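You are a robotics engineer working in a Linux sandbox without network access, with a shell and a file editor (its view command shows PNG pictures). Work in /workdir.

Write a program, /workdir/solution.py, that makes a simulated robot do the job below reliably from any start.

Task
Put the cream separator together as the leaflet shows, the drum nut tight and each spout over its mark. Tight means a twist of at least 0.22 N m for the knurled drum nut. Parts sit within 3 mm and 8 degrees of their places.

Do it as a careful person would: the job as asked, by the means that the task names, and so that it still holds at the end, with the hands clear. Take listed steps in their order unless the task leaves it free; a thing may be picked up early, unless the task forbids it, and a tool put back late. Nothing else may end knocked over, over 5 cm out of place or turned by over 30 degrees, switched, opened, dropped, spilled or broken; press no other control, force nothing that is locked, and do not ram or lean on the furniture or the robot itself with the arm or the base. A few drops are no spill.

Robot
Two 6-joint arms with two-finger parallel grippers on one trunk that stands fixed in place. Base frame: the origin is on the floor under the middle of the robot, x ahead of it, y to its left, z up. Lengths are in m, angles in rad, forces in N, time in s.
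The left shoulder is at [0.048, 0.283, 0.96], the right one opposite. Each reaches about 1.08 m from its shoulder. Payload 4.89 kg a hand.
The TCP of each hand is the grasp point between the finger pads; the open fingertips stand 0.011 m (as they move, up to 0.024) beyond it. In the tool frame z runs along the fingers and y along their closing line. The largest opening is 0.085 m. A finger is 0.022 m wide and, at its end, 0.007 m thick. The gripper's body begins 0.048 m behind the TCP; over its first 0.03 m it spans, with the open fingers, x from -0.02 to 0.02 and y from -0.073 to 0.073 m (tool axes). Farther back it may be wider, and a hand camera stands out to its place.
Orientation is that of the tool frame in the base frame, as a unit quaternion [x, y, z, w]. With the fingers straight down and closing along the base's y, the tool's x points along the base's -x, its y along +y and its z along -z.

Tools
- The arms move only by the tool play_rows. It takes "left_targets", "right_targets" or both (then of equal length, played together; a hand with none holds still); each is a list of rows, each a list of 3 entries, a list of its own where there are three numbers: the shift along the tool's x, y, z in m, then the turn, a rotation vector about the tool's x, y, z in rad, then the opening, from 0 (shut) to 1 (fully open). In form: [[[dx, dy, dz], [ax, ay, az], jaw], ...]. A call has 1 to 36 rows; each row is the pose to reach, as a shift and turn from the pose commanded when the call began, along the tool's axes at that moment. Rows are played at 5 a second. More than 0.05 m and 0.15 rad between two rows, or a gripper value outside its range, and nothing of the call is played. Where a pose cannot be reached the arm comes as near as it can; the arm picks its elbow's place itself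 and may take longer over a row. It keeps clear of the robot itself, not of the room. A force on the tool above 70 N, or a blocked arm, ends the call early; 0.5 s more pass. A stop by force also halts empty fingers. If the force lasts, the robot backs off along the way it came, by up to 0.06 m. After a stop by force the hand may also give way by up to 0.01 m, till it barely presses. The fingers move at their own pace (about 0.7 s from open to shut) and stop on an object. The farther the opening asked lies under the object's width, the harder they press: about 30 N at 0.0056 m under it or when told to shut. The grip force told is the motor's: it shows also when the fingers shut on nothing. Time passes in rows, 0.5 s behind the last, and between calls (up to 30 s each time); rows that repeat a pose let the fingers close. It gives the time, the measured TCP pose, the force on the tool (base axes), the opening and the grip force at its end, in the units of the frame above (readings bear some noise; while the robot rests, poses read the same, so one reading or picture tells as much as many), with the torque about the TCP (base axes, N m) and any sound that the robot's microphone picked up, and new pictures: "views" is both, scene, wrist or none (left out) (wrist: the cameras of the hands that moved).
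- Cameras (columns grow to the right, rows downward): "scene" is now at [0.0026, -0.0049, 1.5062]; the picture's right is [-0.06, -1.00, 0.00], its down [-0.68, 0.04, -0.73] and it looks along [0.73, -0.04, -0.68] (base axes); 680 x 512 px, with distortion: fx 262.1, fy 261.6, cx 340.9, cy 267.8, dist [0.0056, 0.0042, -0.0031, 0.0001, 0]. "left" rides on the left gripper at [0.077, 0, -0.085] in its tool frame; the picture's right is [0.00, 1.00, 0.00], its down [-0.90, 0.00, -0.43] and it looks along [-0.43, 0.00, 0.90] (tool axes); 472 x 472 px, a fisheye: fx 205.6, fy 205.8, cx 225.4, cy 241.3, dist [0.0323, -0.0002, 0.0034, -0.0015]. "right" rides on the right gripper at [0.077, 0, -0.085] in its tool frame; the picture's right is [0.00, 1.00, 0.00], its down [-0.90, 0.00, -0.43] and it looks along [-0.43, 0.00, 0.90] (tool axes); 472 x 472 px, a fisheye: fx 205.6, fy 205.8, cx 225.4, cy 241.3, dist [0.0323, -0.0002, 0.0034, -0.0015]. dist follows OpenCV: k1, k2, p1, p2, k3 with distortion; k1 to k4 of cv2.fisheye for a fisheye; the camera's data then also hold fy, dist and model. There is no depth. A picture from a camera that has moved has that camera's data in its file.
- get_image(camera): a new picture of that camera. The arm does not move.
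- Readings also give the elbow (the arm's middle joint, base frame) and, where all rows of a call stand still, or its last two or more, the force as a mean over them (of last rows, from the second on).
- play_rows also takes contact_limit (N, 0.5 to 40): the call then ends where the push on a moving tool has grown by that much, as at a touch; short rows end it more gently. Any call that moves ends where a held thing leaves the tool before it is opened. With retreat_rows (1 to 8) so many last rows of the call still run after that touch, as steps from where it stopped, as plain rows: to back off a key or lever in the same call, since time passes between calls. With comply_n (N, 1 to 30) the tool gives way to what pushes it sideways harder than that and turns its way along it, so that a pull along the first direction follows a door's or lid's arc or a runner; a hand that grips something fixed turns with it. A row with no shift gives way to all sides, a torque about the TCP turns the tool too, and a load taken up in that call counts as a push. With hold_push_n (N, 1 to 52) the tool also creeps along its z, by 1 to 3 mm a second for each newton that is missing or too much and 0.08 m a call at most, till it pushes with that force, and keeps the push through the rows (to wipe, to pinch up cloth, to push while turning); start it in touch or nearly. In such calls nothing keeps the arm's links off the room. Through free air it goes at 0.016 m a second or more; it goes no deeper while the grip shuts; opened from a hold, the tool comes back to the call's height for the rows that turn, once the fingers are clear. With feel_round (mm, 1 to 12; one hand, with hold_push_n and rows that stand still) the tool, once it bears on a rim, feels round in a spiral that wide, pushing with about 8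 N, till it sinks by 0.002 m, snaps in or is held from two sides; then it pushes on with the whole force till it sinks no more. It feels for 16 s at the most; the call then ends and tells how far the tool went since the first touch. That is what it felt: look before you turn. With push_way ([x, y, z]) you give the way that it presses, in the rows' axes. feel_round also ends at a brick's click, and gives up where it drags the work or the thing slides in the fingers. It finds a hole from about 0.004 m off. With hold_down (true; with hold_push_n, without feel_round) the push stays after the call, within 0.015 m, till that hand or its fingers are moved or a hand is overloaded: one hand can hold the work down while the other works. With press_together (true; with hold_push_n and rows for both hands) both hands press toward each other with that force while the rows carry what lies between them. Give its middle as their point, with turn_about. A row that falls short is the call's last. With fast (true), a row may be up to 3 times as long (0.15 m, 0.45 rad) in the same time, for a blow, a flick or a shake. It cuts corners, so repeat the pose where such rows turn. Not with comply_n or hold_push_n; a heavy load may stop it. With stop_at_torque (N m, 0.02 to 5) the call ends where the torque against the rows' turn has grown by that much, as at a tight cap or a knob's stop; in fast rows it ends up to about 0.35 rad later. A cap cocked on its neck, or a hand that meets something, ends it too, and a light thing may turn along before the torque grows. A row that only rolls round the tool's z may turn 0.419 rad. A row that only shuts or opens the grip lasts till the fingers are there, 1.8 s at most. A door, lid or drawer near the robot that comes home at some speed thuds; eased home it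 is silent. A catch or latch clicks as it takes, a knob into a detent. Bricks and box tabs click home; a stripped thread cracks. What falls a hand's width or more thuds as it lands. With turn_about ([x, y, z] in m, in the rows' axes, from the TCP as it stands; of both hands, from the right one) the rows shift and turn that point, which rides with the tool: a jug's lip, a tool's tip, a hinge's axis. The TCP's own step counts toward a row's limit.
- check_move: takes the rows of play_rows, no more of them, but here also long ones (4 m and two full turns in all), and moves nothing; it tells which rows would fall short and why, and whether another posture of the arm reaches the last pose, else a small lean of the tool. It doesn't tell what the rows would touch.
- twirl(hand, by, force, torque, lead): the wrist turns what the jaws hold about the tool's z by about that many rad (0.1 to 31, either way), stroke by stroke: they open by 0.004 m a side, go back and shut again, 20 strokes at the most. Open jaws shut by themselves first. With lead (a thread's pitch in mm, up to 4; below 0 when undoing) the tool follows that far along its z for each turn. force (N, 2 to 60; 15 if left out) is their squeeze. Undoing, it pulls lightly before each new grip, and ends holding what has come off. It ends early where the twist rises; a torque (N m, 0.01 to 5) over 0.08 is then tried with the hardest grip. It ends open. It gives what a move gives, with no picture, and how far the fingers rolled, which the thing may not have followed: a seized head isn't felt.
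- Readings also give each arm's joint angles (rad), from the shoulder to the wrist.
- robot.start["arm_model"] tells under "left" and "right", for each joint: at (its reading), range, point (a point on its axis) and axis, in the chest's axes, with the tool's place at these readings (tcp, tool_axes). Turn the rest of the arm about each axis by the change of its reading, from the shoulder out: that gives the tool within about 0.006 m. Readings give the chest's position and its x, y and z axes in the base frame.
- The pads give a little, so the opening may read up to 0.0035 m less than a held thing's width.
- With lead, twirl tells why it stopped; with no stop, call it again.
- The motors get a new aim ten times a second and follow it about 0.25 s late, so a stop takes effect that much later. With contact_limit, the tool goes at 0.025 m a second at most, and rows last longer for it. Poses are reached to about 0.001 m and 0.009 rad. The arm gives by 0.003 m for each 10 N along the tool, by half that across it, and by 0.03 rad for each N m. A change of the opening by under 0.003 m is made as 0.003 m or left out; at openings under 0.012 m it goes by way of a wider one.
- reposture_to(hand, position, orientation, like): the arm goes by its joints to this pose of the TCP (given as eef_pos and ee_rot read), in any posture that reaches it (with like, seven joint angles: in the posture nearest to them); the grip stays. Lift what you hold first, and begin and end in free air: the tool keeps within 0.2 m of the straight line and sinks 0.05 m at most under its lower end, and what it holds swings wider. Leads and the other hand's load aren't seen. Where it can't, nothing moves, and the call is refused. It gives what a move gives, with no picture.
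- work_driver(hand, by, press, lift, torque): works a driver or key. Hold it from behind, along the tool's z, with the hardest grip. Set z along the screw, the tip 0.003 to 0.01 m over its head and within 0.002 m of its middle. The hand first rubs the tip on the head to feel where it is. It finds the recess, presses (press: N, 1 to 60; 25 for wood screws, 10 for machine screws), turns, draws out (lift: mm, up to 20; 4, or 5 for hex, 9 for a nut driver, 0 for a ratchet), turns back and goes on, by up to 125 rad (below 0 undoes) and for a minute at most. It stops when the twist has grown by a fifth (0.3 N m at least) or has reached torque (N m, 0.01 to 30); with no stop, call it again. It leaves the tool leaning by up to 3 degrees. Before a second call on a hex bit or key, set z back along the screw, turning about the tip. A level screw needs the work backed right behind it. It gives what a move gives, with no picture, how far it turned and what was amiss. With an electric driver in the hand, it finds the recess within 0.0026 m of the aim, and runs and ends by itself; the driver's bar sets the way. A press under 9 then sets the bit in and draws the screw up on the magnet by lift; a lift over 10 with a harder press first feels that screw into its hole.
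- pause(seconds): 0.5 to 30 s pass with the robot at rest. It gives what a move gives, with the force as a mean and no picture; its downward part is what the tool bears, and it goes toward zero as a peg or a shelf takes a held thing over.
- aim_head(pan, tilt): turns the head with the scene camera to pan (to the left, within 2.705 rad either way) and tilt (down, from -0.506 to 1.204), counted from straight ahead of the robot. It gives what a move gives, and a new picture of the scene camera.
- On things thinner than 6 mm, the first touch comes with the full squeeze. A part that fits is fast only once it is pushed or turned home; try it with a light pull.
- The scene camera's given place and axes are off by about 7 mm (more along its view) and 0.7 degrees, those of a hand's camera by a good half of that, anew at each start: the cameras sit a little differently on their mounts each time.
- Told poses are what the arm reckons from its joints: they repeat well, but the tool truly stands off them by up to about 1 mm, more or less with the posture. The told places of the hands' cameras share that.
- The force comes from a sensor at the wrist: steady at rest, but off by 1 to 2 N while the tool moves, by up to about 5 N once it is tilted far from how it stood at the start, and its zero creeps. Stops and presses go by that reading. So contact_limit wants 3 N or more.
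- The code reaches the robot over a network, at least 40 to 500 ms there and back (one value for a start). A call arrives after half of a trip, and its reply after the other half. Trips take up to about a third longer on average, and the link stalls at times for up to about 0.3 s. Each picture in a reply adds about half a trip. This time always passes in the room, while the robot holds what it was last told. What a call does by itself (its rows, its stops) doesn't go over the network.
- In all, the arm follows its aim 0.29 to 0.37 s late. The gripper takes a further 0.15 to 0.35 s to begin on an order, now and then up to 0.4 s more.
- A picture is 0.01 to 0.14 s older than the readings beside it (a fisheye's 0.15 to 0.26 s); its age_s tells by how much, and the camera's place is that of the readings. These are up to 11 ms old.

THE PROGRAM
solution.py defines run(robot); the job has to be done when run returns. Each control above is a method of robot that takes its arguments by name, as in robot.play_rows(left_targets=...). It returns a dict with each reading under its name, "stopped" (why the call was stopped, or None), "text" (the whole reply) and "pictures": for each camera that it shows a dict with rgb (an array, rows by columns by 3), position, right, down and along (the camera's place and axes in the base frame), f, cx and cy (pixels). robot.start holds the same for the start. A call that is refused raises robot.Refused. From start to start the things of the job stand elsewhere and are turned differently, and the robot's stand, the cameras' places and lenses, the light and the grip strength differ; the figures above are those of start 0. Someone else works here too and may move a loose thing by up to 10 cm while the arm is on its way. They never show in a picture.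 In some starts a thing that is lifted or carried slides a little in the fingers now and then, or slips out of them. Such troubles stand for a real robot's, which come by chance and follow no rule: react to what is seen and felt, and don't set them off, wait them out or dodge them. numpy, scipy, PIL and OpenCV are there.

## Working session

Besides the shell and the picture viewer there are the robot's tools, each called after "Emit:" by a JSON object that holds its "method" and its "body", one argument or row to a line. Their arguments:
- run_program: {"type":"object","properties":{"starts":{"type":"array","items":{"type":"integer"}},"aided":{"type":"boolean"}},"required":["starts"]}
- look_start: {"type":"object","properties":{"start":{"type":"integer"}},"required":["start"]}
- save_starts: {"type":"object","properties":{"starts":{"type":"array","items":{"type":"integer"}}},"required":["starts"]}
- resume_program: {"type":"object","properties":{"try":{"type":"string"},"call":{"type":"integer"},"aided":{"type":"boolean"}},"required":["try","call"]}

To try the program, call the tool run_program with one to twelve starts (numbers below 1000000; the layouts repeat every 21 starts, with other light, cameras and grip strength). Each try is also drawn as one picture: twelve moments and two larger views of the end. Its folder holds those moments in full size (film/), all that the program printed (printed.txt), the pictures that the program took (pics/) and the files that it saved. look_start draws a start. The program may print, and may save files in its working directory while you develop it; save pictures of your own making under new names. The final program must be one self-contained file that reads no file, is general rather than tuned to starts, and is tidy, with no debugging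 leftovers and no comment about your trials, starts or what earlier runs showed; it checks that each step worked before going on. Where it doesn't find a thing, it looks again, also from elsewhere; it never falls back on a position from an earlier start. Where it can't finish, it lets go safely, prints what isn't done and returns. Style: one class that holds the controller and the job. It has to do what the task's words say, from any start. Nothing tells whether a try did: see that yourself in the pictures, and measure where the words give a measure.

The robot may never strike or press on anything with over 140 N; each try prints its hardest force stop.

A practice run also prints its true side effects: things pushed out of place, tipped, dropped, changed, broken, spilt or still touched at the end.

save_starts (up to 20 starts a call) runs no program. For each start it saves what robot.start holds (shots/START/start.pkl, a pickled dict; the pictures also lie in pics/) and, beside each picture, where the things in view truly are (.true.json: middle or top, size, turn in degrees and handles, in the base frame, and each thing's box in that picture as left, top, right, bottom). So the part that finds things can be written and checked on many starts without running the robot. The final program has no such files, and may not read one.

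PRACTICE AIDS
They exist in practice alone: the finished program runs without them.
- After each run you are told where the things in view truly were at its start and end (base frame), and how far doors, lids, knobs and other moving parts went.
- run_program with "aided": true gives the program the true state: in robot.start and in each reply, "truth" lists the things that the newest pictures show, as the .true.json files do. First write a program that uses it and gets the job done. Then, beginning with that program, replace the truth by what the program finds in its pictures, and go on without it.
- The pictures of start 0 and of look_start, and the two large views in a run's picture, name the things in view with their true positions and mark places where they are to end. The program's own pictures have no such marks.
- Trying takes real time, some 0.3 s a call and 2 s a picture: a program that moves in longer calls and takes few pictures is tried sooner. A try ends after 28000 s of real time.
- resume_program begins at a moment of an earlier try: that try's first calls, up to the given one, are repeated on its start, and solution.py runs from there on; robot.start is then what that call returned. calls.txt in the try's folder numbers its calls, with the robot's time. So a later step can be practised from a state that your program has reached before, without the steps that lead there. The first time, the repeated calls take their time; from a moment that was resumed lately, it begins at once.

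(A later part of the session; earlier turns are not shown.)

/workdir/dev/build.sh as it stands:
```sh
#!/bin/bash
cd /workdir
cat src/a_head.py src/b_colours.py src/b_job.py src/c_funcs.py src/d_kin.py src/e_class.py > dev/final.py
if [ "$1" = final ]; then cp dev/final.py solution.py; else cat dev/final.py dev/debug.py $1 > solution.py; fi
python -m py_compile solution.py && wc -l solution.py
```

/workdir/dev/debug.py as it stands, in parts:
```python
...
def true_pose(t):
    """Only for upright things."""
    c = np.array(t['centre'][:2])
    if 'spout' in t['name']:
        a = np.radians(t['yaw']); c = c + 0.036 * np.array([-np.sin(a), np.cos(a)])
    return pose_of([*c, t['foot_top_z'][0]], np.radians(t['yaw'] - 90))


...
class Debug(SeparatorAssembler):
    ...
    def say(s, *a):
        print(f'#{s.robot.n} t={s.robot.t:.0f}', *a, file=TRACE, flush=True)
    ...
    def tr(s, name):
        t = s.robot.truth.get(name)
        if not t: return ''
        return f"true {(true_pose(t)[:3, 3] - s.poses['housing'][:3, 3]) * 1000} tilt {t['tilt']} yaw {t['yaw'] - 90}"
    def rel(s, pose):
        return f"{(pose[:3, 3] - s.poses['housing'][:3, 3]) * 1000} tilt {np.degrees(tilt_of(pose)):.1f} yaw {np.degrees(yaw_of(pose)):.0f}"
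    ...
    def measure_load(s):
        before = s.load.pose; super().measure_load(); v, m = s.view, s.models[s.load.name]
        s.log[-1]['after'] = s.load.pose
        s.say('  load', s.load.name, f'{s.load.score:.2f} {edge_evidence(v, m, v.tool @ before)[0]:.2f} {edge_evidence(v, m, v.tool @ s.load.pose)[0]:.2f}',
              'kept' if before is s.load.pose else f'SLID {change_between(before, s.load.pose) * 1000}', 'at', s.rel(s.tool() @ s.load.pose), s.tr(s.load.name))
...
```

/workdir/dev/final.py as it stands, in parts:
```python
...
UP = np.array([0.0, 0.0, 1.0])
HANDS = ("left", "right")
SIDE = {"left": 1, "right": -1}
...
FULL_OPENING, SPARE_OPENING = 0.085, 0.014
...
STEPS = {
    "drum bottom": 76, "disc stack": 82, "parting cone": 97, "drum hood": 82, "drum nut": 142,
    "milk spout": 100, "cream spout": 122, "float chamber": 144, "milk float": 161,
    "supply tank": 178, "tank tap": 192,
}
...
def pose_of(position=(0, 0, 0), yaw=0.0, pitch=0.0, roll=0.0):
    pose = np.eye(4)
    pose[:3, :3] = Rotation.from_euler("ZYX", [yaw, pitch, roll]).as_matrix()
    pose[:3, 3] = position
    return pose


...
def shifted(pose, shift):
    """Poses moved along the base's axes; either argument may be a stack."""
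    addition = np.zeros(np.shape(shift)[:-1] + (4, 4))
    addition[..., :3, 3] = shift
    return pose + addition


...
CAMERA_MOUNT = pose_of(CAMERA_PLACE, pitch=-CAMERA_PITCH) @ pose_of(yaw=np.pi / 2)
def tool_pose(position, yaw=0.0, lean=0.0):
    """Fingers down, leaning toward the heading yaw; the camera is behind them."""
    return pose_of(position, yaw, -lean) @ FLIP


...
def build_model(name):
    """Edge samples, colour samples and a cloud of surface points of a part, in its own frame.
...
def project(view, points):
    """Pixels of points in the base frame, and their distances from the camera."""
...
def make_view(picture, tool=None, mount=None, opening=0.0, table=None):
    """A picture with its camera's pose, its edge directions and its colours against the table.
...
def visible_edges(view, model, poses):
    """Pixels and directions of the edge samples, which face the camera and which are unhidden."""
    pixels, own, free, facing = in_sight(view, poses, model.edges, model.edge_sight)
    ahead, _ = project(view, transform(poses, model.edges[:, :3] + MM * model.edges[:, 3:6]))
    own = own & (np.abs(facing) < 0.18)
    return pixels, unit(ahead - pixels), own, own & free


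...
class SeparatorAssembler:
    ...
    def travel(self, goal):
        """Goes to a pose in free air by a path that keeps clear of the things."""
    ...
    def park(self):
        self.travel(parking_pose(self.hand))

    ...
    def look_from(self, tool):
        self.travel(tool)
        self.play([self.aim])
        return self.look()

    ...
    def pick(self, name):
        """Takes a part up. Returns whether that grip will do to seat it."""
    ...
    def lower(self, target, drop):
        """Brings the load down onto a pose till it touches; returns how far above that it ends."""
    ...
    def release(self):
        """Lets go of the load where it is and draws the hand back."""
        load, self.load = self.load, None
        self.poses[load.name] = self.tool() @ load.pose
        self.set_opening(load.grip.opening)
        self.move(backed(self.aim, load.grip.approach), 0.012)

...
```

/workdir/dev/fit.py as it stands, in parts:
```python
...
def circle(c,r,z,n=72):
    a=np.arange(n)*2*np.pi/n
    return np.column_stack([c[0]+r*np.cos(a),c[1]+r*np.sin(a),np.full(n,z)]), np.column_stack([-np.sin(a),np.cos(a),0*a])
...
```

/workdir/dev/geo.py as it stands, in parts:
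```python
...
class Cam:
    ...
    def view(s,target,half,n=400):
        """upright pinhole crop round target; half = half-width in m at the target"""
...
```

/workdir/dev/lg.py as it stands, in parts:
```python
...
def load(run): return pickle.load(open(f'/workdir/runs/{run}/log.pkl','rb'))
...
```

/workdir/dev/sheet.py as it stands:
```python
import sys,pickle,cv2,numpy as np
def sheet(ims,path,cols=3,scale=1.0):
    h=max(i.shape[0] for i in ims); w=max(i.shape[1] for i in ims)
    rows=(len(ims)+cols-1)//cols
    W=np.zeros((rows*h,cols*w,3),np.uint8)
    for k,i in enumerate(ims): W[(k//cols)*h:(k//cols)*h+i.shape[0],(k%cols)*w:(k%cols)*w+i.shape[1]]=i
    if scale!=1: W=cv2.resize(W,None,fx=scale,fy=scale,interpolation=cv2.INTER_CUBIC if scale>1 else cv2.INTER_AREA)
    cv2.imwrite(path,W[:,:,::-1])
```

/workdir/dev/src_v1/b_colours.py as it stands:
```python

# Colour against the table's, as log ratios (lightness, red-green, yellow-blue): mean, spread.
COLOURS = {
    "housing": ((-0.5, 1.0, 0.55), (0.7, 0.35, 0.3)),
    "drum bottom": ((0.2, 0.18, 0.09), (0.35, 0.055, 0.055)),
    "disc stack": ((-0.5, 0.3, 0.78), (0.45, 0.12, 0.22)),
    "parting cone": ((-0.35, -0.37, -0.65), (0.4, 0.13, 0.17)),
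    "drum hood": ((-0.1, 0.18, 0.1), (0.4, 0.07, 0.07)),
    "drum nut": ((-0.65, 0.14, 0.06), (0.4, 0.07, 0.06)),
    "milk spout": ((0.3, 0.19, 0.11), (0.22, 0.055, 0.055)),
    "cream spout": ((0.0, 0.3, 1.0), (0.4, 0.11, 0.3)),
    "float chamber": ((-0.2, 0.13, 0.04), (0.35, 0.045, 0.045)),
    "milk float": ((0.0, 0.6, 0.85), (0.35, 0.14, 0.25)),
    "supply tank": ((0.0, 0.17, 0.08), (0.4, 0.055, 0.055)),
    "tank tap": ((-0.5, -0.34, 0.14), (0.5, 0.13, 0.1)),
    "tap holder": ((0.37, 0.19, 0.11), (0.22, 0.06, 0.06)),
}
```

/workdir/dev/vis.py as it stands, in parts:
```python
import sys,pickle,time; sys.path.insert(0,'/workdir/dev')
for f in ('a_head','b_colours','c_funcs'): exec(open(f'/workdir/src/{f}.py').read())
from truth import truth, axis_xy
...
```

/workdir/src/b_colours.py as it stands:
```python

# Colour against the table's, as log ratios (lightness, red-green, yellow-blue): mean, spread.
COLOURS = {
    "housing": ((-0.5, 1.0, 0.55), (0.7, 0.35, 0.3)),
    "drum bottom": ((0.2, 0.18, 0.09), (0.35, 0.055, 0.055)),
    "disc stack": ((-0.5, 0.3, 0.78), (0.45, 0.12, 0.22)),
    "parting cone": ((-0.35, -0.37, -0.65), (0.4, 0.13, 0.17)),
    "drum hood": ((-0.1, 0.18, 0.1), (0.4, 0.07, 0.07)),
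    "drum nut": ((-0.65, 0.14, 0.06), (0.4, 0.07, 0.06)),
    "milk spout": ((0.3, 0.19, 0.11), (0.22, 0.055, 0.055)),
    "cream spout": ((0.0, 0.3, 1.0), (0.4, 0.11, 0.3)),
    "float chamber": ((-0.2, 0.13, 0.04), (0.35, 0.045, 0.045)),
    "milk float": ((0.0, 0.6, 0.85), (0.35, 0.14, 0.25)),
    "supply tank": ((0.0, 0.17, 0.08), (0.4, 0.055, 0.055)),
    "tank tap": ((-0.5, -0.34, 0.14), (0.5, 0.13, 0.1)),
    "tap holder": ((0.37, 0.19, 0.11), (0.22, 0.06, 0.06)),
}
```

```bash
cd /workdir; ls runs/010_start0 runs/010_start0/pics | head -20; cut -c1-260 runs/010_start0/trace.txt | sed -n '14,62p'
```

```text
runs/010_start0:
calls.txt
film
film.png
log.pkl
pics
printed.txt
solution.py
trace.txt

runs/010_start0/pics:
000_left.json
000_left.png
000_right.json
000_right.png
000_scene.json
000_scene.png
004_scene.json
004_scene.png
008_left.json
#40 t=84 find tap holder 0.50 [-105.7 -388.9    0. ] tilt 0.0 yaw -0 true [-105.  -389.8    0. ] tilt 0 yaw -180.0 0.6s
#40 t=84 PLAN drum bottom left value 1.64 lean 8  [127.9 131.2   0. ] tilt 0.0 yaw 0 1.4s
#44 t=105   sight drum bottom ev 0.54 edge 0.73 [128.4 131.7   0. ] tilt 0.0 yaw 0 true [129.  132.2   0. ] tilt 0 yaw -109.0
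#48 t=110   sight drum bottom ev 0.54 edge 0.71 [128.5 131.7   0. ] tilt 0.0 yaw 0 true [129.  132.2   0. ] tilt 0 yaw -109.0
#49 t=114   guarded False off goal [ 0.7 -0.   0.5] F [0.7 0.2 0.2]
#50 t=116   jaw 0 -> 20.0 grip 29.5 F [0.3 0.1 0.5]
#53 t=118   load drum bottom 0.66 0.67 0.67 kept at [128.1 131.9  25.2] tilt 0.1 yaw -0 true [129.  132.2  25. ] tilt 0 yaw -109.0
#55 t=122   load drum bottom 0.66 0.72 0.72 kept at [  0.1   0.4 119.6] tilt 0.2 yaw -10 true [  0.    0.2 119. ] tilt 0 yaw -119.0
#58 t=125   load drum bottom 0.66 0.71 0.71 kept at [ -0.6   0.6 113.1] tilt 0.1 yaw -10 true [  0.    0.2 113. ] tilt 0 yaw -119.0
#60 t=132   guarded True off goal [-0.1  0.   5.2] F [ 1.4 -0.2  0. ]
#61 t=134   jaw 34 -> 34.0 grip 0.1 F [ 0.9 -0.2  0.1]
#63 t=136 SEATED drum bottom true [ 0.   0.2 76. ] tilt 0 yaw -119.0
#63 t=136 PLAN disc stack left value 0.84 lean 0  [-41.1 310.8   0. ] tilt 0.0 yaw -0 1.4s
#66 t=142   sight disc stack ev 0.43 edge 0.63 [-41.8 310.7   0. ] tilt 0.0 yaw 0 true [-41.  311.2   0. ] tilt 0 yaw -183.0
#68 t=144   sight disc stack ev 0.42 edge 0.66 [-41.8 310.9   0. ] tilt 0.0 yaw 0 true [-41.  311.2   0. ] tilt 0 yaw -183.0
#69 t=147   guarded False off goal [ 0.9 -0.2  0. ] F [ 1.  -0.3  0.1]
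#70 t=149   jaw 0 -> 28.0 grip 30.1 F [ 1.  -0.9  0.3]
#73 t=152   load disc stack 0.69 0.69 0.69 kept at [-42.  310.5  24.9] tilt 0.1 yaw 0 true [-41.  311.2  25. ] tilt 0 yaw -183.0
   #74 play_rows  ['heard: thud', 'stopped in row 6 (left hand): the held thing left the tool; the commanded pose is now the measured one']
#75 t=155 FAILED the disc stack slipped out of the fingers
#75 t=155 RECOVER the disc stack slipped out of the fingers
#76 t=157   jaw 14 -> 14.0 grip 0.1 F [ 1.7  0.  -0.2]
#83 t=165 find disc stack 0.58 [-22.6 305.9   0. ] tilt 0.0 yaw 0 true [-22.  307.2   0. ] tilt 0 yaw -181.0 0.8s
#83 t=165 PLAN disc stack left value 0.84 lean 0  [-22.6 305.9   0. ] tilt 0.0 yaw 0 1.3s
#86 t=171   sight disc stack ev 0.43 edge 0.66 [-22.8 306.6   0. ] tilt 0.0 yaw 0 true [-22.  307.2   0. ] tilt 0 yaw -181.0
#90 t=175   sight disc stack ev 0.43 edge 0.69 [-22.5 306.7   0. ] tilt 0.0 yaw 0 true [-22.  307.2   0. ] tilt 0 yaw -181.0
#91 t=178   guarded False off goal [-0.2  0.4  0.3] F [ 0.5 -0.4  0.2]
#92 t=180   jaw 0 -> 28.0 grip 29.8 F [ 0.8  0.2 -0.1]
#95 t=182   load disc stack 0.71 0.69 0.69 kept at [-22.9 307.   24.6] tilt 0.1 yaw 0 true [-22.  307.2  25. ] tilt 0 yaw -181.0
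#97 t=188   load disc stack 0.71 0.70 0.70 kept at [ -0.    0.5 165.5] tilt 0.2 yaw -20 true [  0.    0.2 165. ] tilt 0 yaw -205.0
#101 t=192   load disc stack 0.71 0.67 0.67 kept at [ -1.2  -0.3 159.5] tilt 0.3 yaw -20 true [ -1.   -0.8 159. ] tilt 0 yaw -206.0
#104 t=203   guarded True off goal [ 0.1 -0.2  5.2] F [ 1.1 -0.2  0.1]
#105 t=205   jaw 42 -> 42.0 grip 0.0 F [ 1.  -0.3  0.1]
#107 t=207 SEATED disc stack true [ 0.   0.2 82. ] tilt 0 yaw -206.0
#107 t=207 PLAN parting cone left value 0.99 lean 0  [-147.1  379.7    0. ] tilt 0.0 yaw -0 0.8s
#110 t=214   sight parting cone ev 0.58 edge 0.72 [-148.   378.6    0. ] tilt 0.0 yaw -0 true [-147.   379.2    0. ] tilt 0 yaw -64.0
#113 t=217   sight parting cone ev 0.53 edge 0.71 [-148.2  378.6    0. ] tilt 0.0 yaw -0 true [-147.   379.2    0. ] tilt 0 yaw -64.0
#114 t=220   guarded False off goal [-0.5  0.   0.6] F [ 1.6 -0.7  0.1]
#115 t=223   jaw 0 -> 32.8 grip 29.8 F [ 1.2 -0.9  1.4]
#118 t=225   load parting cone 0.61 0.58 0.58 kept at [-147.8  379.2   24.3] tilt 0.1 yaw 0 true [-147.   379.2   24. ] tilt 0 yaw -64.0
#120 t=231   load parting cone 0.61 0.57 0.57 kept at [ -0.7  -0.4 166.5] tilt 0.2 yaw -30 true [ -1.   -0.8 167. ] tilt 0 yaw -94.0
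#124 t=235   load parting cone 0.61 0.58 0.58 kept at [ -1.    0.7 160.3] tilt 0.2 yaw -30 true [ -1.    0.2 160. ] tilt 0 yaw -94.0
#126 t=244   guarded True off goal [0.2 0.2 4.9] F [ 1.9  0.1 -0.2]
#127 t=246   jaw 47 -> 46.8 grip 0.0 F [ 1.8  0.3 -0.2]
#129 t=248 SEATED parting cone true [ 0.  -0.8 97. ] tilt 0 yaw -94.0
#129 t=248 PLAN drum hood left value 1.14 lean 0  [-69.  171.3   0. ] tilt 0.0 yaw 0 1.3s
#132 t=255   sight drum hood ev 0.43 edge 0.66 [-69.3 170.8   0. ] tilt 0.0 yaw 0 true [-69.  171.2   0. ] tilt 0 yaw -173.0
#135 t=258   sight drum hood ev 0.40 edge 0.64 [-69.1 170.7   0. ] tilt 0.0 yaw -0 true [-69.  171.2   0. ] tilt 0 yaw -173.0
#136 t=261   guarded False off goal [0.1 0.1 0.2] F [ 1.5 -0.8  0.1]
```

```bash
cd /workdir; grep -n -A16 "PLAN milk float" runs/010_start0/trace.txt | cut -c1-220 | head -22; echo; grep -A22 -m1 "PLAN disc stack" runs/010_start2/trace.txt | cut -c1-220; echo; grep -A62 -m1 "PLAN drum nut" runs/010_start4/trace.txt | cut -c1-330 | tail -42
```

```text
117:#246 t=635 PLAN milk float left value 0.64 lean 0  [  8.2 419.6   0. ] tilt 0.0 yaw 0 0.5s
118-#250 t=646   sight milk float ev 0.48 edge 0.67 [  7.2 419.3   0. ] tilt 0.0 yaw -0 true [  8.  419.2   0. ] tilt 0 yaw -191.0
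119-#252 t=648   sight milk float ev 0.52 edge 0.77 [  7.1 419.2   0. ] tilt 0.0 yaw 0 true [  8.  419.2   0. ] tilt 0 yaw -191.0
120-#253 t=651   guarded False off goal [ 0.2  0.4 -0.1] F [ 1.5 -0.3  0. ]
121-#254 t=653   jaw 0 -> 14.0 grip 29.8 F [ 1.9 -0.2  0.2]
122-#257 t=655   load milk float 0.63 0.62 0.62 kept at [  6.7 419.4  25.1] tilt 0.1 yaw -0 true [  7.  419.2  25. ] tilt 0 yaw -191.0
123-   #258 play_rows  ['heard: thud', 'stopped in row 14 (left hand): the held thing left the tool; the commanded pose is now the measured one']
124-#259 t=660 FAILED the milk float slipped out of the fingers
125-#259 t=660 RECOVER the milk float slipped out of the fingers
126-#260 t=662   jaw 14 -> 14.0 grip 0.1 F [ 0.9  0.2 -0.5]
127-#267 t=670 find milk float 0.40 [-12.2 437.   21.9] tilt 141.7 yaw 99 true [-11.  430.2 -15. ] tilt 141 yaw 27.0 0.5s
128-#267 t=670 FAILED there is no way to take hold of the milk float
129-#267 t=670 RECOVER there is no way to take hold of the milk float
130-#268 t=673   jaw 85 -> 84.8 grip 0.0 F [ 0.3  0.  -0.4]
131-#275 t=682 find milk float 0.46 [-13.5 436.3  21.9] tilt 141.7 yaw 111 true [-11.  430.2 -15. ] tilt 141 yaw 27.0 0.5s
132-#275 t=682 FAILED there is no way to take hold of the milk float
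133-#275 t=682 RECOVER there is no way to take hold of the milk float

#67 t=140 PLAN disc stack left value 0.78 lean 0  [-62.2 194.    0. ] tilt 0.0 yaw -0 1.1s
#71 t=153   sight disc stack ev 0.44 edge 0.69 [-62.4 195.    0. ] tilt 0.0 yaw -0 true [-62.5 195.    0. ] tilt 0 yaw 43.0
#75 t=157   sight disc stack ev 0.42 edge 0.70 [-62.3 194.9   0. ] tilt 0.0 yaw -0 true [-62.5 195.    0. ] tilt 0 yaw 43.0
#76 t=160   guarded False off goal [-0.4 -0.1  0.1] F [-0.3 -0.3  0.7]
#77 t=162   jaw 0 -> 28.1 grip 32.3 F [-0.4 -0.3  0.5]
#80 t=165   load disc stack 0.71 0.70 0.70 kept at [-62.5 194.6  24.9] tilt 0.2 yaw 0 true [-62.5 195.   25. ] tilt 0 yaw 43.0
   #81 play_rows  ['heard: thud', 'stopped in row 15 (left hand): the held thing left the tool; the commanded pose is now the measured one']
#82 t=170 FAILED the disc stack slipped out of the fingers
#82 t=170 RECOVER the disc stack slipped out of the fingers
#83 t=172   jaw 14 -> 14.0 grip 0.1 F [-0.7 -0.2  0.2]
#90 t=182 find disc stack 0.02 [ 68.8 -25.4  35.6] tilt 119.8 yaw 159 true [  9.5 313.  -24. ] tilt 118 yaw 66.0 0.4s
#103 t=204 find disc stack 0.21 [ 22.8 309.3   0. ] tilt 0.0 yaw 0 true [  9.5 313.  -24. ] tilt 118 yaw 66.0 3.3s
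#117 t=234 find disc stack 0.21 [ 12.2 320.7  35.6] tilt 119.8 yaw -148 true [  9.5 313.  -24. ] tilt 118 yaw 66.0 3.8s
#131 t=267 find disc stack 0.28 [ 23.8 328.   48.2] tilt 180.0 yaw -180 true [  9.5 313.  -24. ] tilt 118 yaw 66.0 2.7s
#131 t=267 FAILED there is no way to take hold of the disc stack
#131 t=267 RECOVER there is no way to take hold of the disc stack
#132 t=272   jaw 85 -> 85.1 grip 0.1 F [ 0.2  0.  -0.3]
#140 t=287 find disc stack 0.14 [ 11.4 321.2  35.6] tilt 119.8 yaw 139 true [  9.5 313.  -24. ] tilt 118 yaw 66.0 0.7s
#153 t=311 find disc stack 0.21 [ 22.  309.8   0. ] tilt 0.0 yaw -0 true [  9.5 313.  -24. ] tilt 118 yaw 66.0 3.3s
#167 t=342 find disc stack 0.20 [ 11.8 321.8  35.6] tilt 119.8 yaw -150 true [  9.5 313.  -24. ] tilt 118 yaw 66.0 4.2s
#181 t=375 find disc stack 0.19 [ 17.2 325.7  35.6] tilt 119.8 yaw 118 true [  9.5 313.  -24. ] tilt 118 yaw 66.0 2.9s
#181 t=375 FAILED the disc stack is not to be seen
#181 t=375 RECOVER the disc stack is not to be seen

   #177 twirl  ['fingers rolled: 15.708', 'strokes: 6']
   #178 twirl  ['fingers rolled: 1.431', 'strokes: 2', 'stopped: the grip shut on nothing']
#178 t=500 FAILED the drum nut has not come tight
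#178 t=500 RECOVER the drum nut has not come tight
#179 t=501   jaw 14 -> 14.0 grip 0.7 F [0.2 0.5 1.8]
#187 t=519 find drum nut 0.30 [-71.1  -0.6  17.8] tilt 89.1 yaw -180 true [ -0.4  -0.3 143. ] tilt 0 yaw -29.0 1.8s
#187 t=519 PLAN drum nut right value -4.06 lean -48  [-71.1  -0.6  17.8] tilt 89.1 yaw -180 0.2s
#191 t=533 FAILED the drum nut is not where it was
#191 t=533   sight drum nut ev 0.00 edge -0.05 [-71.1  -0.6  17.8] tilt 89.1 yaw -180 true [ -0.4  -0.3 143. ] tilt 0 yaw -29.0
#191 t=533 RECOVER the drum nut is not where it was
#192 t=535   jaw 64 -> 64.1 grip 0.0 F [-0.3 -0.1 -1.4]
#199 t=544 find drum nut 0.21 [-84.  -18.8  17.8] tilt 89.1 yaw 12 true [ -0.4  -0.3 143. ] tilt 0 yaw -29.0 1.8s
#213 t=575 find drum nut 0.27 [  39.9 -130.3    0. ] tilt 0.0 yaw 0 true [ -0.4  -0.3 143. ] tilt 0 yaw -29.0 17.9s
#227 t=619 find drum nut 0.42 [-241.1 -212.8   17.8] tilt 89.1 yaw -1 true [ -0.4  -0.3 143. ] tilt 0 yaw -29.0 26.2s
#227 t=619 PLAN drum nut right value -3.47 lean 48  [-241.1 -212.8   17.8] tilt 89.1 yaw -1 0.2s
#230 t=650 FAILED the drum nut is not where it was
#230 t=650   sight drum nut ev 0.05 edge 0.07 [-241.1 -212.8   17.8] tilt 89.1 yaw -1 true [ -0.4  -0.3 143. ] tilt 0 yaw -29.0
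#230 t=650 RECOVER the drum nut is not where it was
#231 t=652   jaw 64 -> 64.1 grip 0.1 F [0.2 0.6 2.1]
#238 t=660 find drum nut 0.17 [-246.6 -363.4   17.8] tilt 89.1 yaw 21 true [ -0.4  -0.3 143. ] tilt 0 yaw -29.0 1.2s
#252 t=689 find drum nut 0.23 [ 157.4 -506.9   17.8] tilt 89.1 yaw 28 true [ -0.4  -0.3 143. ] tilt 0 yaw -29.0 21.7s
#266 t=736 find drum nut 0.38 [  79.1 -556.1   17.8] tilt 89.1 yaw -121 true [ -0.4  -0.3 143. ] tilt 0 yaw -29.0 27.1s
#266 t=736 FAILED there is no way to take hold of the drum nut
#266 t=736 RECOVER there is no way to take hold of the drum nut
#267 t=764   jaw 85 -> 84.8 grip 0.1 F [-0.9  1.2 -1.1]
#274 t=774 find drum nut 0.34 [ 127.4 -510.2   17.8] tilt 89.1 yaw -64 true [ -0.4  -0.3 143. ] tilt 0 yaw -29.0 1.2s
#274 t=774 FAILED there is no way to take hold of the drum nut
#274 t=774 RECOVER there is no way to take hold of the drum nut
#275 t=777   jaw 85 -> 84.8 grip 0.1 F [-0.7  0.4  1. ]
#282 t=784 find drum nut 0.22 [ -34.9 -495.5   17.8] tilt 89.1 yaw 20 true [ -0.4  -0.3 143. ] tilt 0 yaw -29.0 1.5s
#296 t=814 find drum nut 0.24 [  36.9 -131.6    0. ] tilt 0.0 yaw 0 true [ -0.4  -0.3 143. ] tilt 0 yaw -29.0 19.7s
#310 t=859 find drum nut 0.39 [-240.9 -174.5   17.8] tilt 89.1 yaw -1 true [ -0.4  -0.3 143. ] tilt 0 yaw -29.0 27.9s
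#310 t=859 PLAN drum nut right value -3.47 lean 48  [-240.9 -174.5   17.8] tilt 89.1 yaw -1 0.2s
#313 t=892 FAILED the drum nut is not where it was
#313 t=892   sight drum nut ev 0.05 edge 0.08 [-240.9 -174.5   17.8] tilt 89.1 yaw -1 true [ -0.4  -0.3 143. ] tilt 0 yaw -29.0
#313 t=892 RECOVER the drum nut is not where it was
#314 t=894   jaw 64 -> 64.1 grip 0.0 F [-0.2  1.2  2.5]
#321 t=903 find drum nut 0.14 [-251.4 -335.5   17.8] tilt 89.1 yaw 7 true [ -0.4  -0.3 143. ] tilt 0 yaw -29.0 1.4s
#335 t=932 find drum nut 0.37 [ 159.  -508.9   17.8] tilt 89.1 yaw 30 true [ -0.4  -0.3 143. ] tilt 0 yaw -29.0 21.1s
#335 t=932 FAILED there is no way to take hold of the drum nut
#335 t=932 RECOVER there is no way to take hold of the drum nut
#336 t=954   jaw 85 -> 84.8 grip 0.0 F [-0.2  1.1  0. ]
```

```bash
cd /workdir; sed -n '80,86p' runs/010_start2/calls.txt | cut -c1-420; ls runs/010_start2/pics | grep png | sed -n '20,34p' | tr '\n' ' '; python - <<'EOF'
import json
for r,n in (('010_start2',None),):
    import glob
    for f in sorted(glob.glob(f'runs/{r}/pics/08*_left.json')): print(f, json.load(open(f))['position'] if 'position' in json.load(open(f)) else list(json.load(open(f))))
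EOF
grep -B14 -A3 -m1 "twirl" runs/010_start4/trace.txt | cut -c1-200; grep -A3 twirl runs/010_start[06]/trace.txt | cut -c1-200
```

```text
80 164.7 s get_image
81 168.8 s play_rows
82 169.9 s pause
83 171.9 s play_rows
84 174.2 s play_rows
85 177.4 s play_rows
86 178.4 s play_rows
067_right.png 070_right.png 074_right.png 085_right.png 090_left.png 095_left.png 098_left.png 101_left.png 109_left.png 112_left.png 116_left.png 119_left.png 124_right.png 127_right.png 132_left.png #147 t=288   load drum nut 0.69 0.62 0.62 kept at [-90.1 300.2  15. ] tilt 0.1 yaw -0 true [-90.4 299.7  15. ] tilt 0 yaw -132.0
#149 t=292   guarded True off goal [0.6 0.2 4.9] F [ 0.3 -0.2 -0.1]
#150 t=294   jaw 50 -> 50.1 grip 0.0 F [ 0.4 -0.3 -0.1]
#151 t=296 SET DOWN drum nut [-90.4 299.7   0. ] tilt 0.0 yaw 0
#151 t=296 PLAN drum nut right value 0.65 lean 0  [-90.4 299.7   0. ] tilt 0.0 yaw 0 0.1s
#155 t=308   sight drum nut ev 0.52 edge 0.75 [-90.5 300.2   0. ] tilt 0.0 yaw 0 true [-91.4 299.7   0. ] tilt 0 yaw -132.0
#159 t=312   sight drum nut ev 0.48 edge 0.71 [-90.4 300.3   0. ] tilt 0.0 yaw 0 true [-91.4 299.7   0. ] tilt 0 yaw -132.0
#160 t=315   guarded False off goal [-0.5  0.3 -0.5] F [0.2 0.3 0.7]
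#161 t=318   jaw 0 -> 35.3 grip 39.2 F [0.  1.4 1. ]
#164 t=320   load drum nut 0.70 0.57 0.57 kept at [-91.  300.6  25.3] tilt 0.2 yaw 0 true [-91.4 299.7  25. ] tilt 0 yaw -133.0
#166 t=325   load drum nut 0.70 0.52 0.59 SLID [  1.1   0.6  -1.6 -27.2  47.8   0.1] at [  0.2   0.4 163.1] tilt 3.4 yaw -10 true [ -1.4  -0.3 165. ] tilt 0 yaw -143.0
#168 t=327   load drum nut 0.70 0.53 0.63 SLID [   1.5    0.8   -1.3   72.9 -127.6   -0.4] at [  1.8   0.2 158.8] tilt 8.5 yaw -10 true [ -2.4  -1.3 160. ] tilt 3 yaw -143.0
#172 t=331   load drum nut 0.70 0.67 0.67 kept at [  0.4   0.2 159.5] tilt 0.3 yaw -10 true [ -1.4  -0.3 161. ] tilt 5 yaw -143.0
#174 t=335   guarded True off goal [ 0.3  0.5 12.4] F [1.5 0.5 0.9]
   #176 twirl  ['fingers rolled: 16.406', 'strokes: 6']
   #177 twirl  ['fingers rolled: 15.708', 'strokes: 6']
   #178 twirl  ['fingers rolled: 1.431', 'strokes: 2', 'stopped: the grip shut on nothing']
#178 t=500 FAILED the drum nut has not come tight
runs/010_start0/trace.txt:   #171 twirl  ['fingers rolled: 16.057', 'strokes: 6']
runs/010_start0/trace.txt:   #172 twirl  ['fingers rolled: 15.708', 'strokes: 6']
runs/010_start0/trace.txt:   #173 twirl  ['fingers rolled: 4.119', 'strokes: 4', 'stopped: the twist at the wrist rose to the torque asked for']
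runs/010_start0/trace.txt-#174 t=492   jaw 50 -> 52.0 grip 0.1 F [ 1.  -0.2  0.2]
runs/010_start0/trace.txt-#176 t=494 SEATED drum nut true [  0.    0.2 142. ] tilt 0 yaw -163.0
runs/010_start0/trace.txt-#176 t=494 PLAN milk spout right value 1.35 lean 0  [-129.9 -193.3    0. ] tilt 0.0 yaw -87 0.5s
--
runs/010_start6/trace.txt:   #169 twirl  ['fingers rolled: 16.93', 'strokes: 6']
runs/010_start6/trace.txt:   #170 twirl  ['fingers rolled: 15.708', 'strokes: 6']
runs/010_start6/trace.txt:   #171 twirl  ['fingers rolled: 3.665', 'strokes: 4', 'stopped: the twist at the wrist rose to the torque asked for']
runs/010_start6/trace.txt-#172 t=516   jaw 50 -> 49.0 grip 0.1 F [ 0.5 -0.3 -0.1]
runs/010_start6/trace.txt-#174 t=518 SEATED drum nut true [ -0.2  -0.1 142. ] tilt 0 yaw -265.0
runs/010_start6/trace.txt-#174 t=518 PLAN milk spout right value 1.35 lean 0  [-103.5 -135.3    0. ] tilt 0.0 yaw -85 0.6s
```

```bash
cd /workdir; cat > dev/lg.py <<'EOF'
import sys,pickle,time,os,glob,json; sys.path.insert(0,'/workdir/dev')
exec(''.join(open(f'/workdir/src/{f}.py').read() for f in ('a_head','b_colours','b_job','c_funcs','d_kin')))
from sheet import sheet
np.set_printoptions(precision=2,suppress=True,linewidth=200)
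class Lazy(dict):
    def __missing__(s,k): s[k]=build_model(k); return s[k]
M=Lazy()
def load(run):
    L=pickle.load(open(f'/workdir/runs/{run}/log.pkl','rb'))
    fs=sorted((f for f in glob.glob(f'/workdir/runs/{run}/pics/*.png') if 'scene' not in f and '/000_' not in f),key=lambda f:int(os.path.basename(f).split('_')[0]))
    for e,f in zip(L,fs):
        assert e['hand'] in f,(e['n'],f); e['file']=f
    return L
def at(L,n): return min(L,key=lambda e:abs(e['n']-n))
def V(e): return make_view({**e['pic'],'rgb':cv2.imread(e['file'])[:,:,::-1]},e['tool'],e['mount'],e['width'],e['table'])
def tt(e,name):
    for t in e['truth'] or []:
        if t['name'].endswith(name): return t
def tp(e,name):
    t=tt(e,name)
    if t:
        c=np.array(t['centre'][:2])
        if 'spout' in name:
            a=np.radians(t['yaw']); c=c+0.036*np.array([-np.sin(a),np.cos(a)])
        return pose_of([*c,t['foot_top_z'][0]],np.radians(t['yaw']-90))
def crop(view,items,centre,half=70,k=3,label='',dots=True):
    c=np.round(project(view,np.array(centre)[None])[0][0]).astype(int)
    A=np.array([[k,0,-(c[0]-half)*k+(k-1)/2],[0,k,-(c[1]-half)*k+(k-1)/2]],float)
    im=cv2.warpAffine(np.clip(view.rgb,0,255).astype(np.uint8),A,(int(2*half*k),int(2*half*k)),flags=cv2.INTER_CUBIC)
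    for j,(m,pose) in enumerate(items):
        px,d,own,seen=visible_edges(view,m,pose)
        for q in px[seen]@A[:,:2].T+A[:,2]: cv2.circle(im,(int(q[0]*16),int(q[1]*16)),18,[(255,0,255),(0,255,0),(255,255,0)][j%3],-1,cv2.LINE_AA,4)
    cv2.putText(im,label,(4,14),0,0.5,(255,255,255),1,cv2.LINE_AA)
    return im
EOF
cat > /tmp/a.py <<'EOF'
exec(open('/workdir/dev/lg.py').read())
L=load('010_start4'); print(len(L),len(glob.glob('/workdir/runs/010_start4/pics/*.png')),[(e['n'],os.path.basename(e['file'])) for e in L[10:14]])
ims=[]
for n in (162,164,166,168,172):
    e=at(L,n); v=V(e); p=e['tool']@(e.get('after') if 'after' in e else np.eye(4))
    ims.append(crop(v,[(M['drum nut'],p)] if 'after' in e else [],(e['tool']@[0,0,0.01,1])[:3],60,3,str(e['n'])))
e=at(L,183); ims.append(crop(V(e),[],[0.8,-0.1,0.89],60,3,str(e['n'])))
L=load('010_start2')
for n in (80,86,90):
    e=at(L,n); print(e['n'],e['tool'][:3,3],tt(e,'disc stack'))
for n in (97,110,124):
    e=at(L,n); ims.append(crop(V(e),[],[0.81,0.313,0.76],45,4,str(e['n'])))
sheet(ims,'/workdir/pics/a.png',3)
L=load('010_start0')
for n in (73,79,83,257,263,267):
    e=at(L,n); print(e['n'],e['tool'][:3,3])
EOF
OMP_NUM_THREADS=1 python /tmp/a.py
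```

```text
107 111 [(37, '047_right.png'), (40, '051_right.png'), (43, '055_right.png'), (45, '057_right.png')]
80 [0.74 0.19 0.83] {'name': 'disc stack', 'centre': [0.738, 0.194, 0.789], 'size': [0.066, 0.066, 0.048], 'yaw': 133.0, 'tilt': 0, 'foot_top_z': [0.765, 0.813]}
87 [0.74 0.02 0.98] {'name': 'disc stack', 'centre': [0.81, 0.312, 0.763], 'size': [0.066, 0.066, 0.048], 'yaw': 156.0, 'tilt': 118, 'foot_top_z': [0.716, 0.81]}
90 [0.82 0.12 0.98] {'name': 'disc stack', 'centre': [0.81, 0.312, 0.763], 'size': [0.066, 0.066, 0.048], 'yaw': 156.0, 'tilt': 118, 'foot_top_z': [0.716, 0.81]}
73 [0.76 0.31 0.83]
80 [0.72 0.26 0.98]
83 [0.8  0.36 0.98]
257 [0.81 0.42 0.8 ]
264 [0.77 0.24 0.99]
267 [0.85 0.35 0.99]
```

View /workdir/pics/a.png

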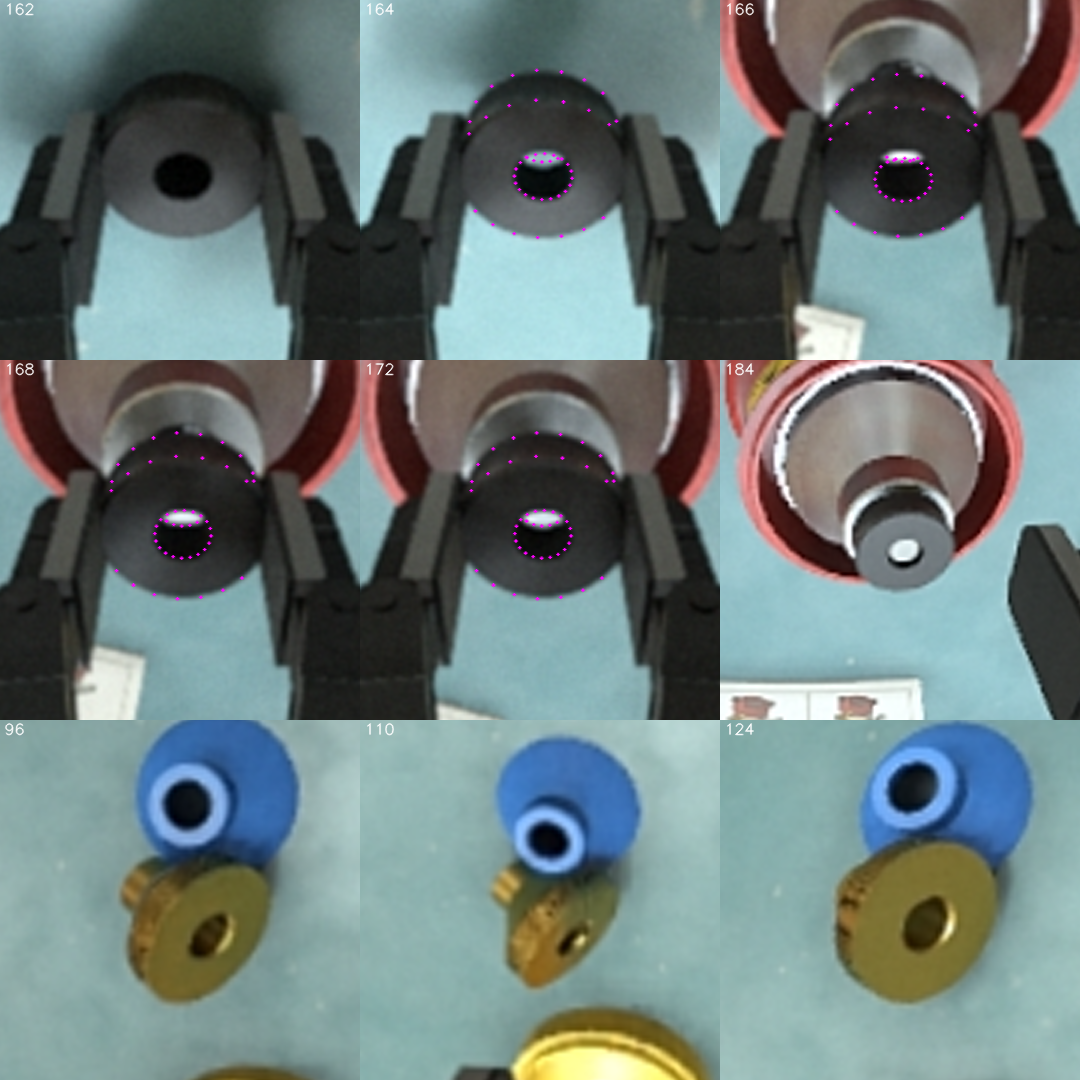

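```bash
cd /workdir; grep -h "SLID" runs/010_start[026]/trace.txt | cut -c1-200; grep -h -B1 -A3 "PLAN drum bottom" runs/010_start2/trace.txt | cut -c1-160 | head -8; grep -c TIGHT runs/010*/trace.txt; cat > dev/explore2.py <<'EOF'


def install(s, name):
    k = int(round(-s.poses['housing'][1, 3] / 0.05))
    if list(STEPS).index(name) % 3 != k: return
    home = s.poses[name]
    s.pick(name); hand, load = s.hand, s.load; side = SIDE[hand]
    s.travel(tool_pose((0.6, side * 0.12, 1.08), side * 1.57, -1.35))
    s.measure_load()
    pose = s.tool() @ load.pose; aim, opening = s.aim, s.opening
    s.hand, s.load = HANDS[1 - HANDS.index(hand)], None
    s.aim, s.opening = s.tool(), FULL_OPENING
    s.poses[name] = pose
    for yaw, lean in ((1.57, 0.5), (1.57, 1.05), (0.9, 0.9)):
        tool = tool_pose(pose[:3, 3], side * yaw, lean); camera = tool @ CAMERA_MOUNT
        s.look_from(shifted(tool, tool[:3, 3] - camera[:3, 3] - (0.17 + 0.7 * s.models[name].radius) * camera[:3, 2]))
        s.say('SHOW', name, s.rel(pose), s.tr(name))
    s.park(); del s.poses[name]
    s.hand, s.load, s.aim, s.opening = hand, load, aim, opening
    s.travel(shifted(home, 0.025 * UP) @ np.linalg.inv(load.pose))
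    s.lower(home, 0.015); s.release()


Debug.install = install
EOF
dev/build.sh dev/explore2.py
```

```text
#192 t=530   load milk spout 0.60 0.28 0.62 SLID [  1.    0.4  -6.    1.1 -76.2  -5.7] at [ -1.6   0.9 162.4] tilt 4.6 yaw 129 true [ -0.3   0.2 157. ] tilt 5 yaw -231.0
#54 t=118   load drum bottom 0.73 0.42 0.67 SLID [-0.7 -0.2 -4.5  3.9 -1.   0.8] at [ -0.8   0.3 114.1] tilt 0.5 yaw -10 true [ -1.5   1.  114. ] tilt 1 yaw -24.0
#159 t=322   load drum nut 0.62 0.59 0.67 SLID [  1.3  -0.4  -1.3 -12.2 -44.1   0.3] at [ 68.3 150.1  23.2] tilt 2.5 yaw -0 true [ 66.8 150.9  24. ] tilt 0 yaw 82.0
#40 t=84 find tap holder 0.51 [-104.4 -390.2    0. ] tilt 0.0 yaw -0 true [-105.5 -389.     0. ] tilt 0 yaw -180.0 1.2s
#40 t=84 PLAN drum bottom right value 1.76 lean 0  [-143.9   -1.     0. ] tilt 0.0 yaw -0 3.6s
#43 t=102   sight drum bottom ev 0.51 edge 0.74 [-144.8   -0.1    0. ] tilt 0.0 yaw -0 true [-145.5    1.     0. ] tilt 0 yaw -6.0
#47 t=106   sight drum bottom ev 0.50 edge 0.74 [-144.8   -0.1    0. ] tilt 0.0 yaw -0 true [-145.5    1.     0. ] tilt 0 yaw -6.0
#48 t=110   guarded False off goal [ 0.3  0.4 -0.1] F [ 0.  -0.1  0.4]
runs/010_start0/trace.txt:0
runs/010_start2/trace.txt:0
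runs/010_start4/trace.txt:0
runs/010_start6/trace.txt:0
1424 solution.py
```

Emit:
{"method": "run_program", "body": {
  "starts": [1,6,4],
  "aided": true
}}

```text
start 1: the program ran to its end; ended at 369 s after 177 calls; force stops 0; side effects: none; picture: runs/011_start1/film.png
truly, at the start (base frame, m): drum bottom middle [0.753, 0.2, 0.779], turned 4.0 degrees; disc stack middle [0.703, 0.082, 0.764], turned -127.0 degrees; parting cone middle [0.658, 0.498, 0.758], turned 126.0 degrees; drum hood middle [0.936, 0.073, 0.77], turned 162.0 degrees; milk spout middle [0.647, -0.167, 0.754], turned -42.0 degrees; cream spout middle [1.012, 0.281, 0.754], turned -107.0 degrees; float chamber middle [0.846, -0.244, 0.76], turned -7.0 degrees; milk float middle [0.79, 0.464, 0.752], turned 11.0 degrees; supply tank middle [0.901, -0.455, 0.781], turned 66.0 degrees; tank tap middle [0.631, -0.344, 0.785], turned -63.0 degrees; knurled drum nut middle [0.623, 0.275, 0.747], turned 108.0 degrees
truly, at the end (base frame, m): drum bottom middle [0.754, 0.2, 0.779], turned 8.0 degrees; disc stack middle [0.703, 0.082, 0.764], turned -127.0 degrees; parting cone middle [0.658, 0.498, 0.758], turned 126.0 degrees; drum hood middle [0.937, 0.073, 0.77], turned 162.0 degrees; milk spout middle [0.647, -0.167, 0.754], turned -42.0 degrees; cream spout middle [1.013, 0.281, 0.754], turned -107.0 degrees; float chamber middle [0.846, -0.244, 0.76], turned -7.0 degrees; milk float middle [0.79, 0.464, 0.752], turned 11.0 degrees; supply tank middle [0.902, -0.455, 0.781], turned 53.0 degrees; tank tap middle [0.631, -0.344, 0.785], turned -63.0 degrees; knurled drum nut middle [0.623, 0.275, 0.747], turned 108.0 degrees; tap holder middle [0.695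, -0.39, 0.756], turned -90.0 degrees
seated 0 calls 177 time 368.9 real 386

start 6: the program ran to its end; ended at 348 s after 160 calls; force stops 0; side effects: none; picture: runs/011_start6/film.png
truly, at the start (base frame, m): drum bottom middle [0.662, 0.189, 0.779], turned 83.0 degrees; disc stack middle [0.661, -0.028, 0.764], turned -99.0 degrees; parting cone middle [0.67, 0.402, 0.758], turned -14.0 degrees; drum hood middle [0.778, 0.132, 0.77], turned 6.0 degrees; milk spout middle [0.7, -0.22, 0.754], turned 5.0 degrees; cream spout middle [0.927, 0.274, 0.754], turned -171.0 degrees; float chamber middle [0.862, -0.289, 0.76], turned -90.0 degrees; milk float middle [0.981, 0.087, 0.752], turned -81.0 degrees; supply tank middle [0.869, -0.533, 0.781], turned 162.0 degrees; tank tap middle [0.611, -0.356, 0.75], turned -155.0 degrees; knurled drum nut middle [1.057, 0.152, 0.747], turned 172.0 degrees; tap holder middle [0.663, -0.404, 0.756], turned -119.0 degrees
truly, at the end (base frame, m): drum bottom middle [0.662, 0.189, 0.779], turned 83.0 degrees; disc stack middle [0.661, -0.028, 0.764], turned -99.0 degrees; parting cone middle [0.67, 0.402, 0.758], turned -14.0 degrees; drum hood middle [0.778, 0.132, 0.77], turned 6.0 degrees; milk spout middle [0.7, -0.22, 0.754], turned 5.0 degrees; cream spout middle [0.927, 0.274, 0.754], turned -171.0 degrees; float chamber middle [0.861, -0.289, 0.76], turned -90.0 degrees; milk float middle [0.981, 0.087, 0.752], turned -81.0 degrees; supply tank middle [0.869, -0.533, 0.781], turned 162.0 degrees; tank tap middle [0.613, -0.357, 0.751], turned -144.0 degrees; knurled drum nut middle [1.055, 0.154, 0.747], turned 172.0 degrees; tap holder middle [0.663, -0.404, 0.756], turned -119.0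 degrees
seated 0 calls 160 time 348.1 real 349

start 4: the program ran to its end; ended at 273 s after 135 calls; force stops 0; side effects: none; picture: runs/011_start4/film.png
truly, at the start (base frame, m): drum bottom middle [0.953, -0.057, 0.779], turned -24.0 degrees; disc stack middle [0.804, 0.156, 0.764], turned 84.0 degrees; parting cone middle [0.648, 0.327, 0.758], turned -32.0 degrees; drum hood middle [0.641, -0.061, 0.77], turned 108.0 degrees; milk spout middle [0.695, -0.303, 0.754], turned -38.0 degrees; cream spout middle [1.023, 0.126, 0.754], turned 108.0 degrees; float chamber middle [0.949, -0.292, 0.76], turned 96.0 degrees; milk float middle [0.751, 0.059, 0.752], turned 137.0 degrees; supply tank middle [0.862, -0.568, 0.781], turned 117.0 degrees; tank tap middle [0.974, -0.397, 0.785], turned 42.0 degrees; knurled drum nut middle [0.854, 0.338, 0.747], turned -42.0 degrees; tap holder middle [0.695, -0.49, 0.756], turned -90.0 degrees
truly, at the end (base frame, m): drum bottom middle [0.953, -0.057, 0.779], turned -24.0 degrees; disc stack middle [0.804, 0.156, 0.764], turned 84.0 degrees; parting cone middle [0.649, 0.328, 0.758], turned -31.0 degrees; drum hood middle [0.641, -0.061, 0.77], turned 108.0 degrees; milk spout middle [0.696, -0.303, 0.754], turned -38.0 degrees; cream spout middle [1.023, 0.126, 0.754], turned 108.0 degrees; float chamber middle [0.949, -0.292, 0.76], turned 96.0 degrees; milk float middle [0.751, 0.06, 0.752], turned 137.0 degrees; supply tank middle [0.862, -0.568, 0.781], turned 117.0 degrees; tank tap middle [0.974, -0.397, 0.785], turned 42.0 degrees; knurled drum nut middle [0.854, 0.338, 0.747], turned -42.0 degrees; tap holder middle [0.695, -0.49, 0.756], turned -90.0 degrees
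seated 0 calls 135 time 272.9 real 271
```

```bash
cd /workdir; cat > /tmp/a.py <<'EOF'
exec(open('/workdir/dev/lg.py').read())
D={}
for r in ('011_start1','011_start6','011_start4'):
    L=load(r)
    for e in L:
        if e['why'].startswith('look_from<install'):
            name=max(e['poses'],key=lambda n:e['poses'][n][2,3]); D.setdefault(name,[]).append(e)
pickle.dump(D,open('/workdir/dev/under.pkl','wb'))
ims=[]
for name in STEPS:
    for e in D[name][1:]:
        m=M[name]; p=e['poses'][name]; v=V(e); c=(p@[0,0,m.height/3,1])[:3]
        half=max(m.radius,m.height/2)*1.25/np.linalg.norm(c-v.camera[:3,3])*206
        ims.append(cv2.resize(crop(v,[],c,int(half),5,name),(250,250),interpolation=cv2.INTER_AREA))
sheet(ims,'/workdir/pics/a.png',6)
EOF
OMP_NUM_THREADS=1 python /tmp/a.py
```

```text
(no output)
```

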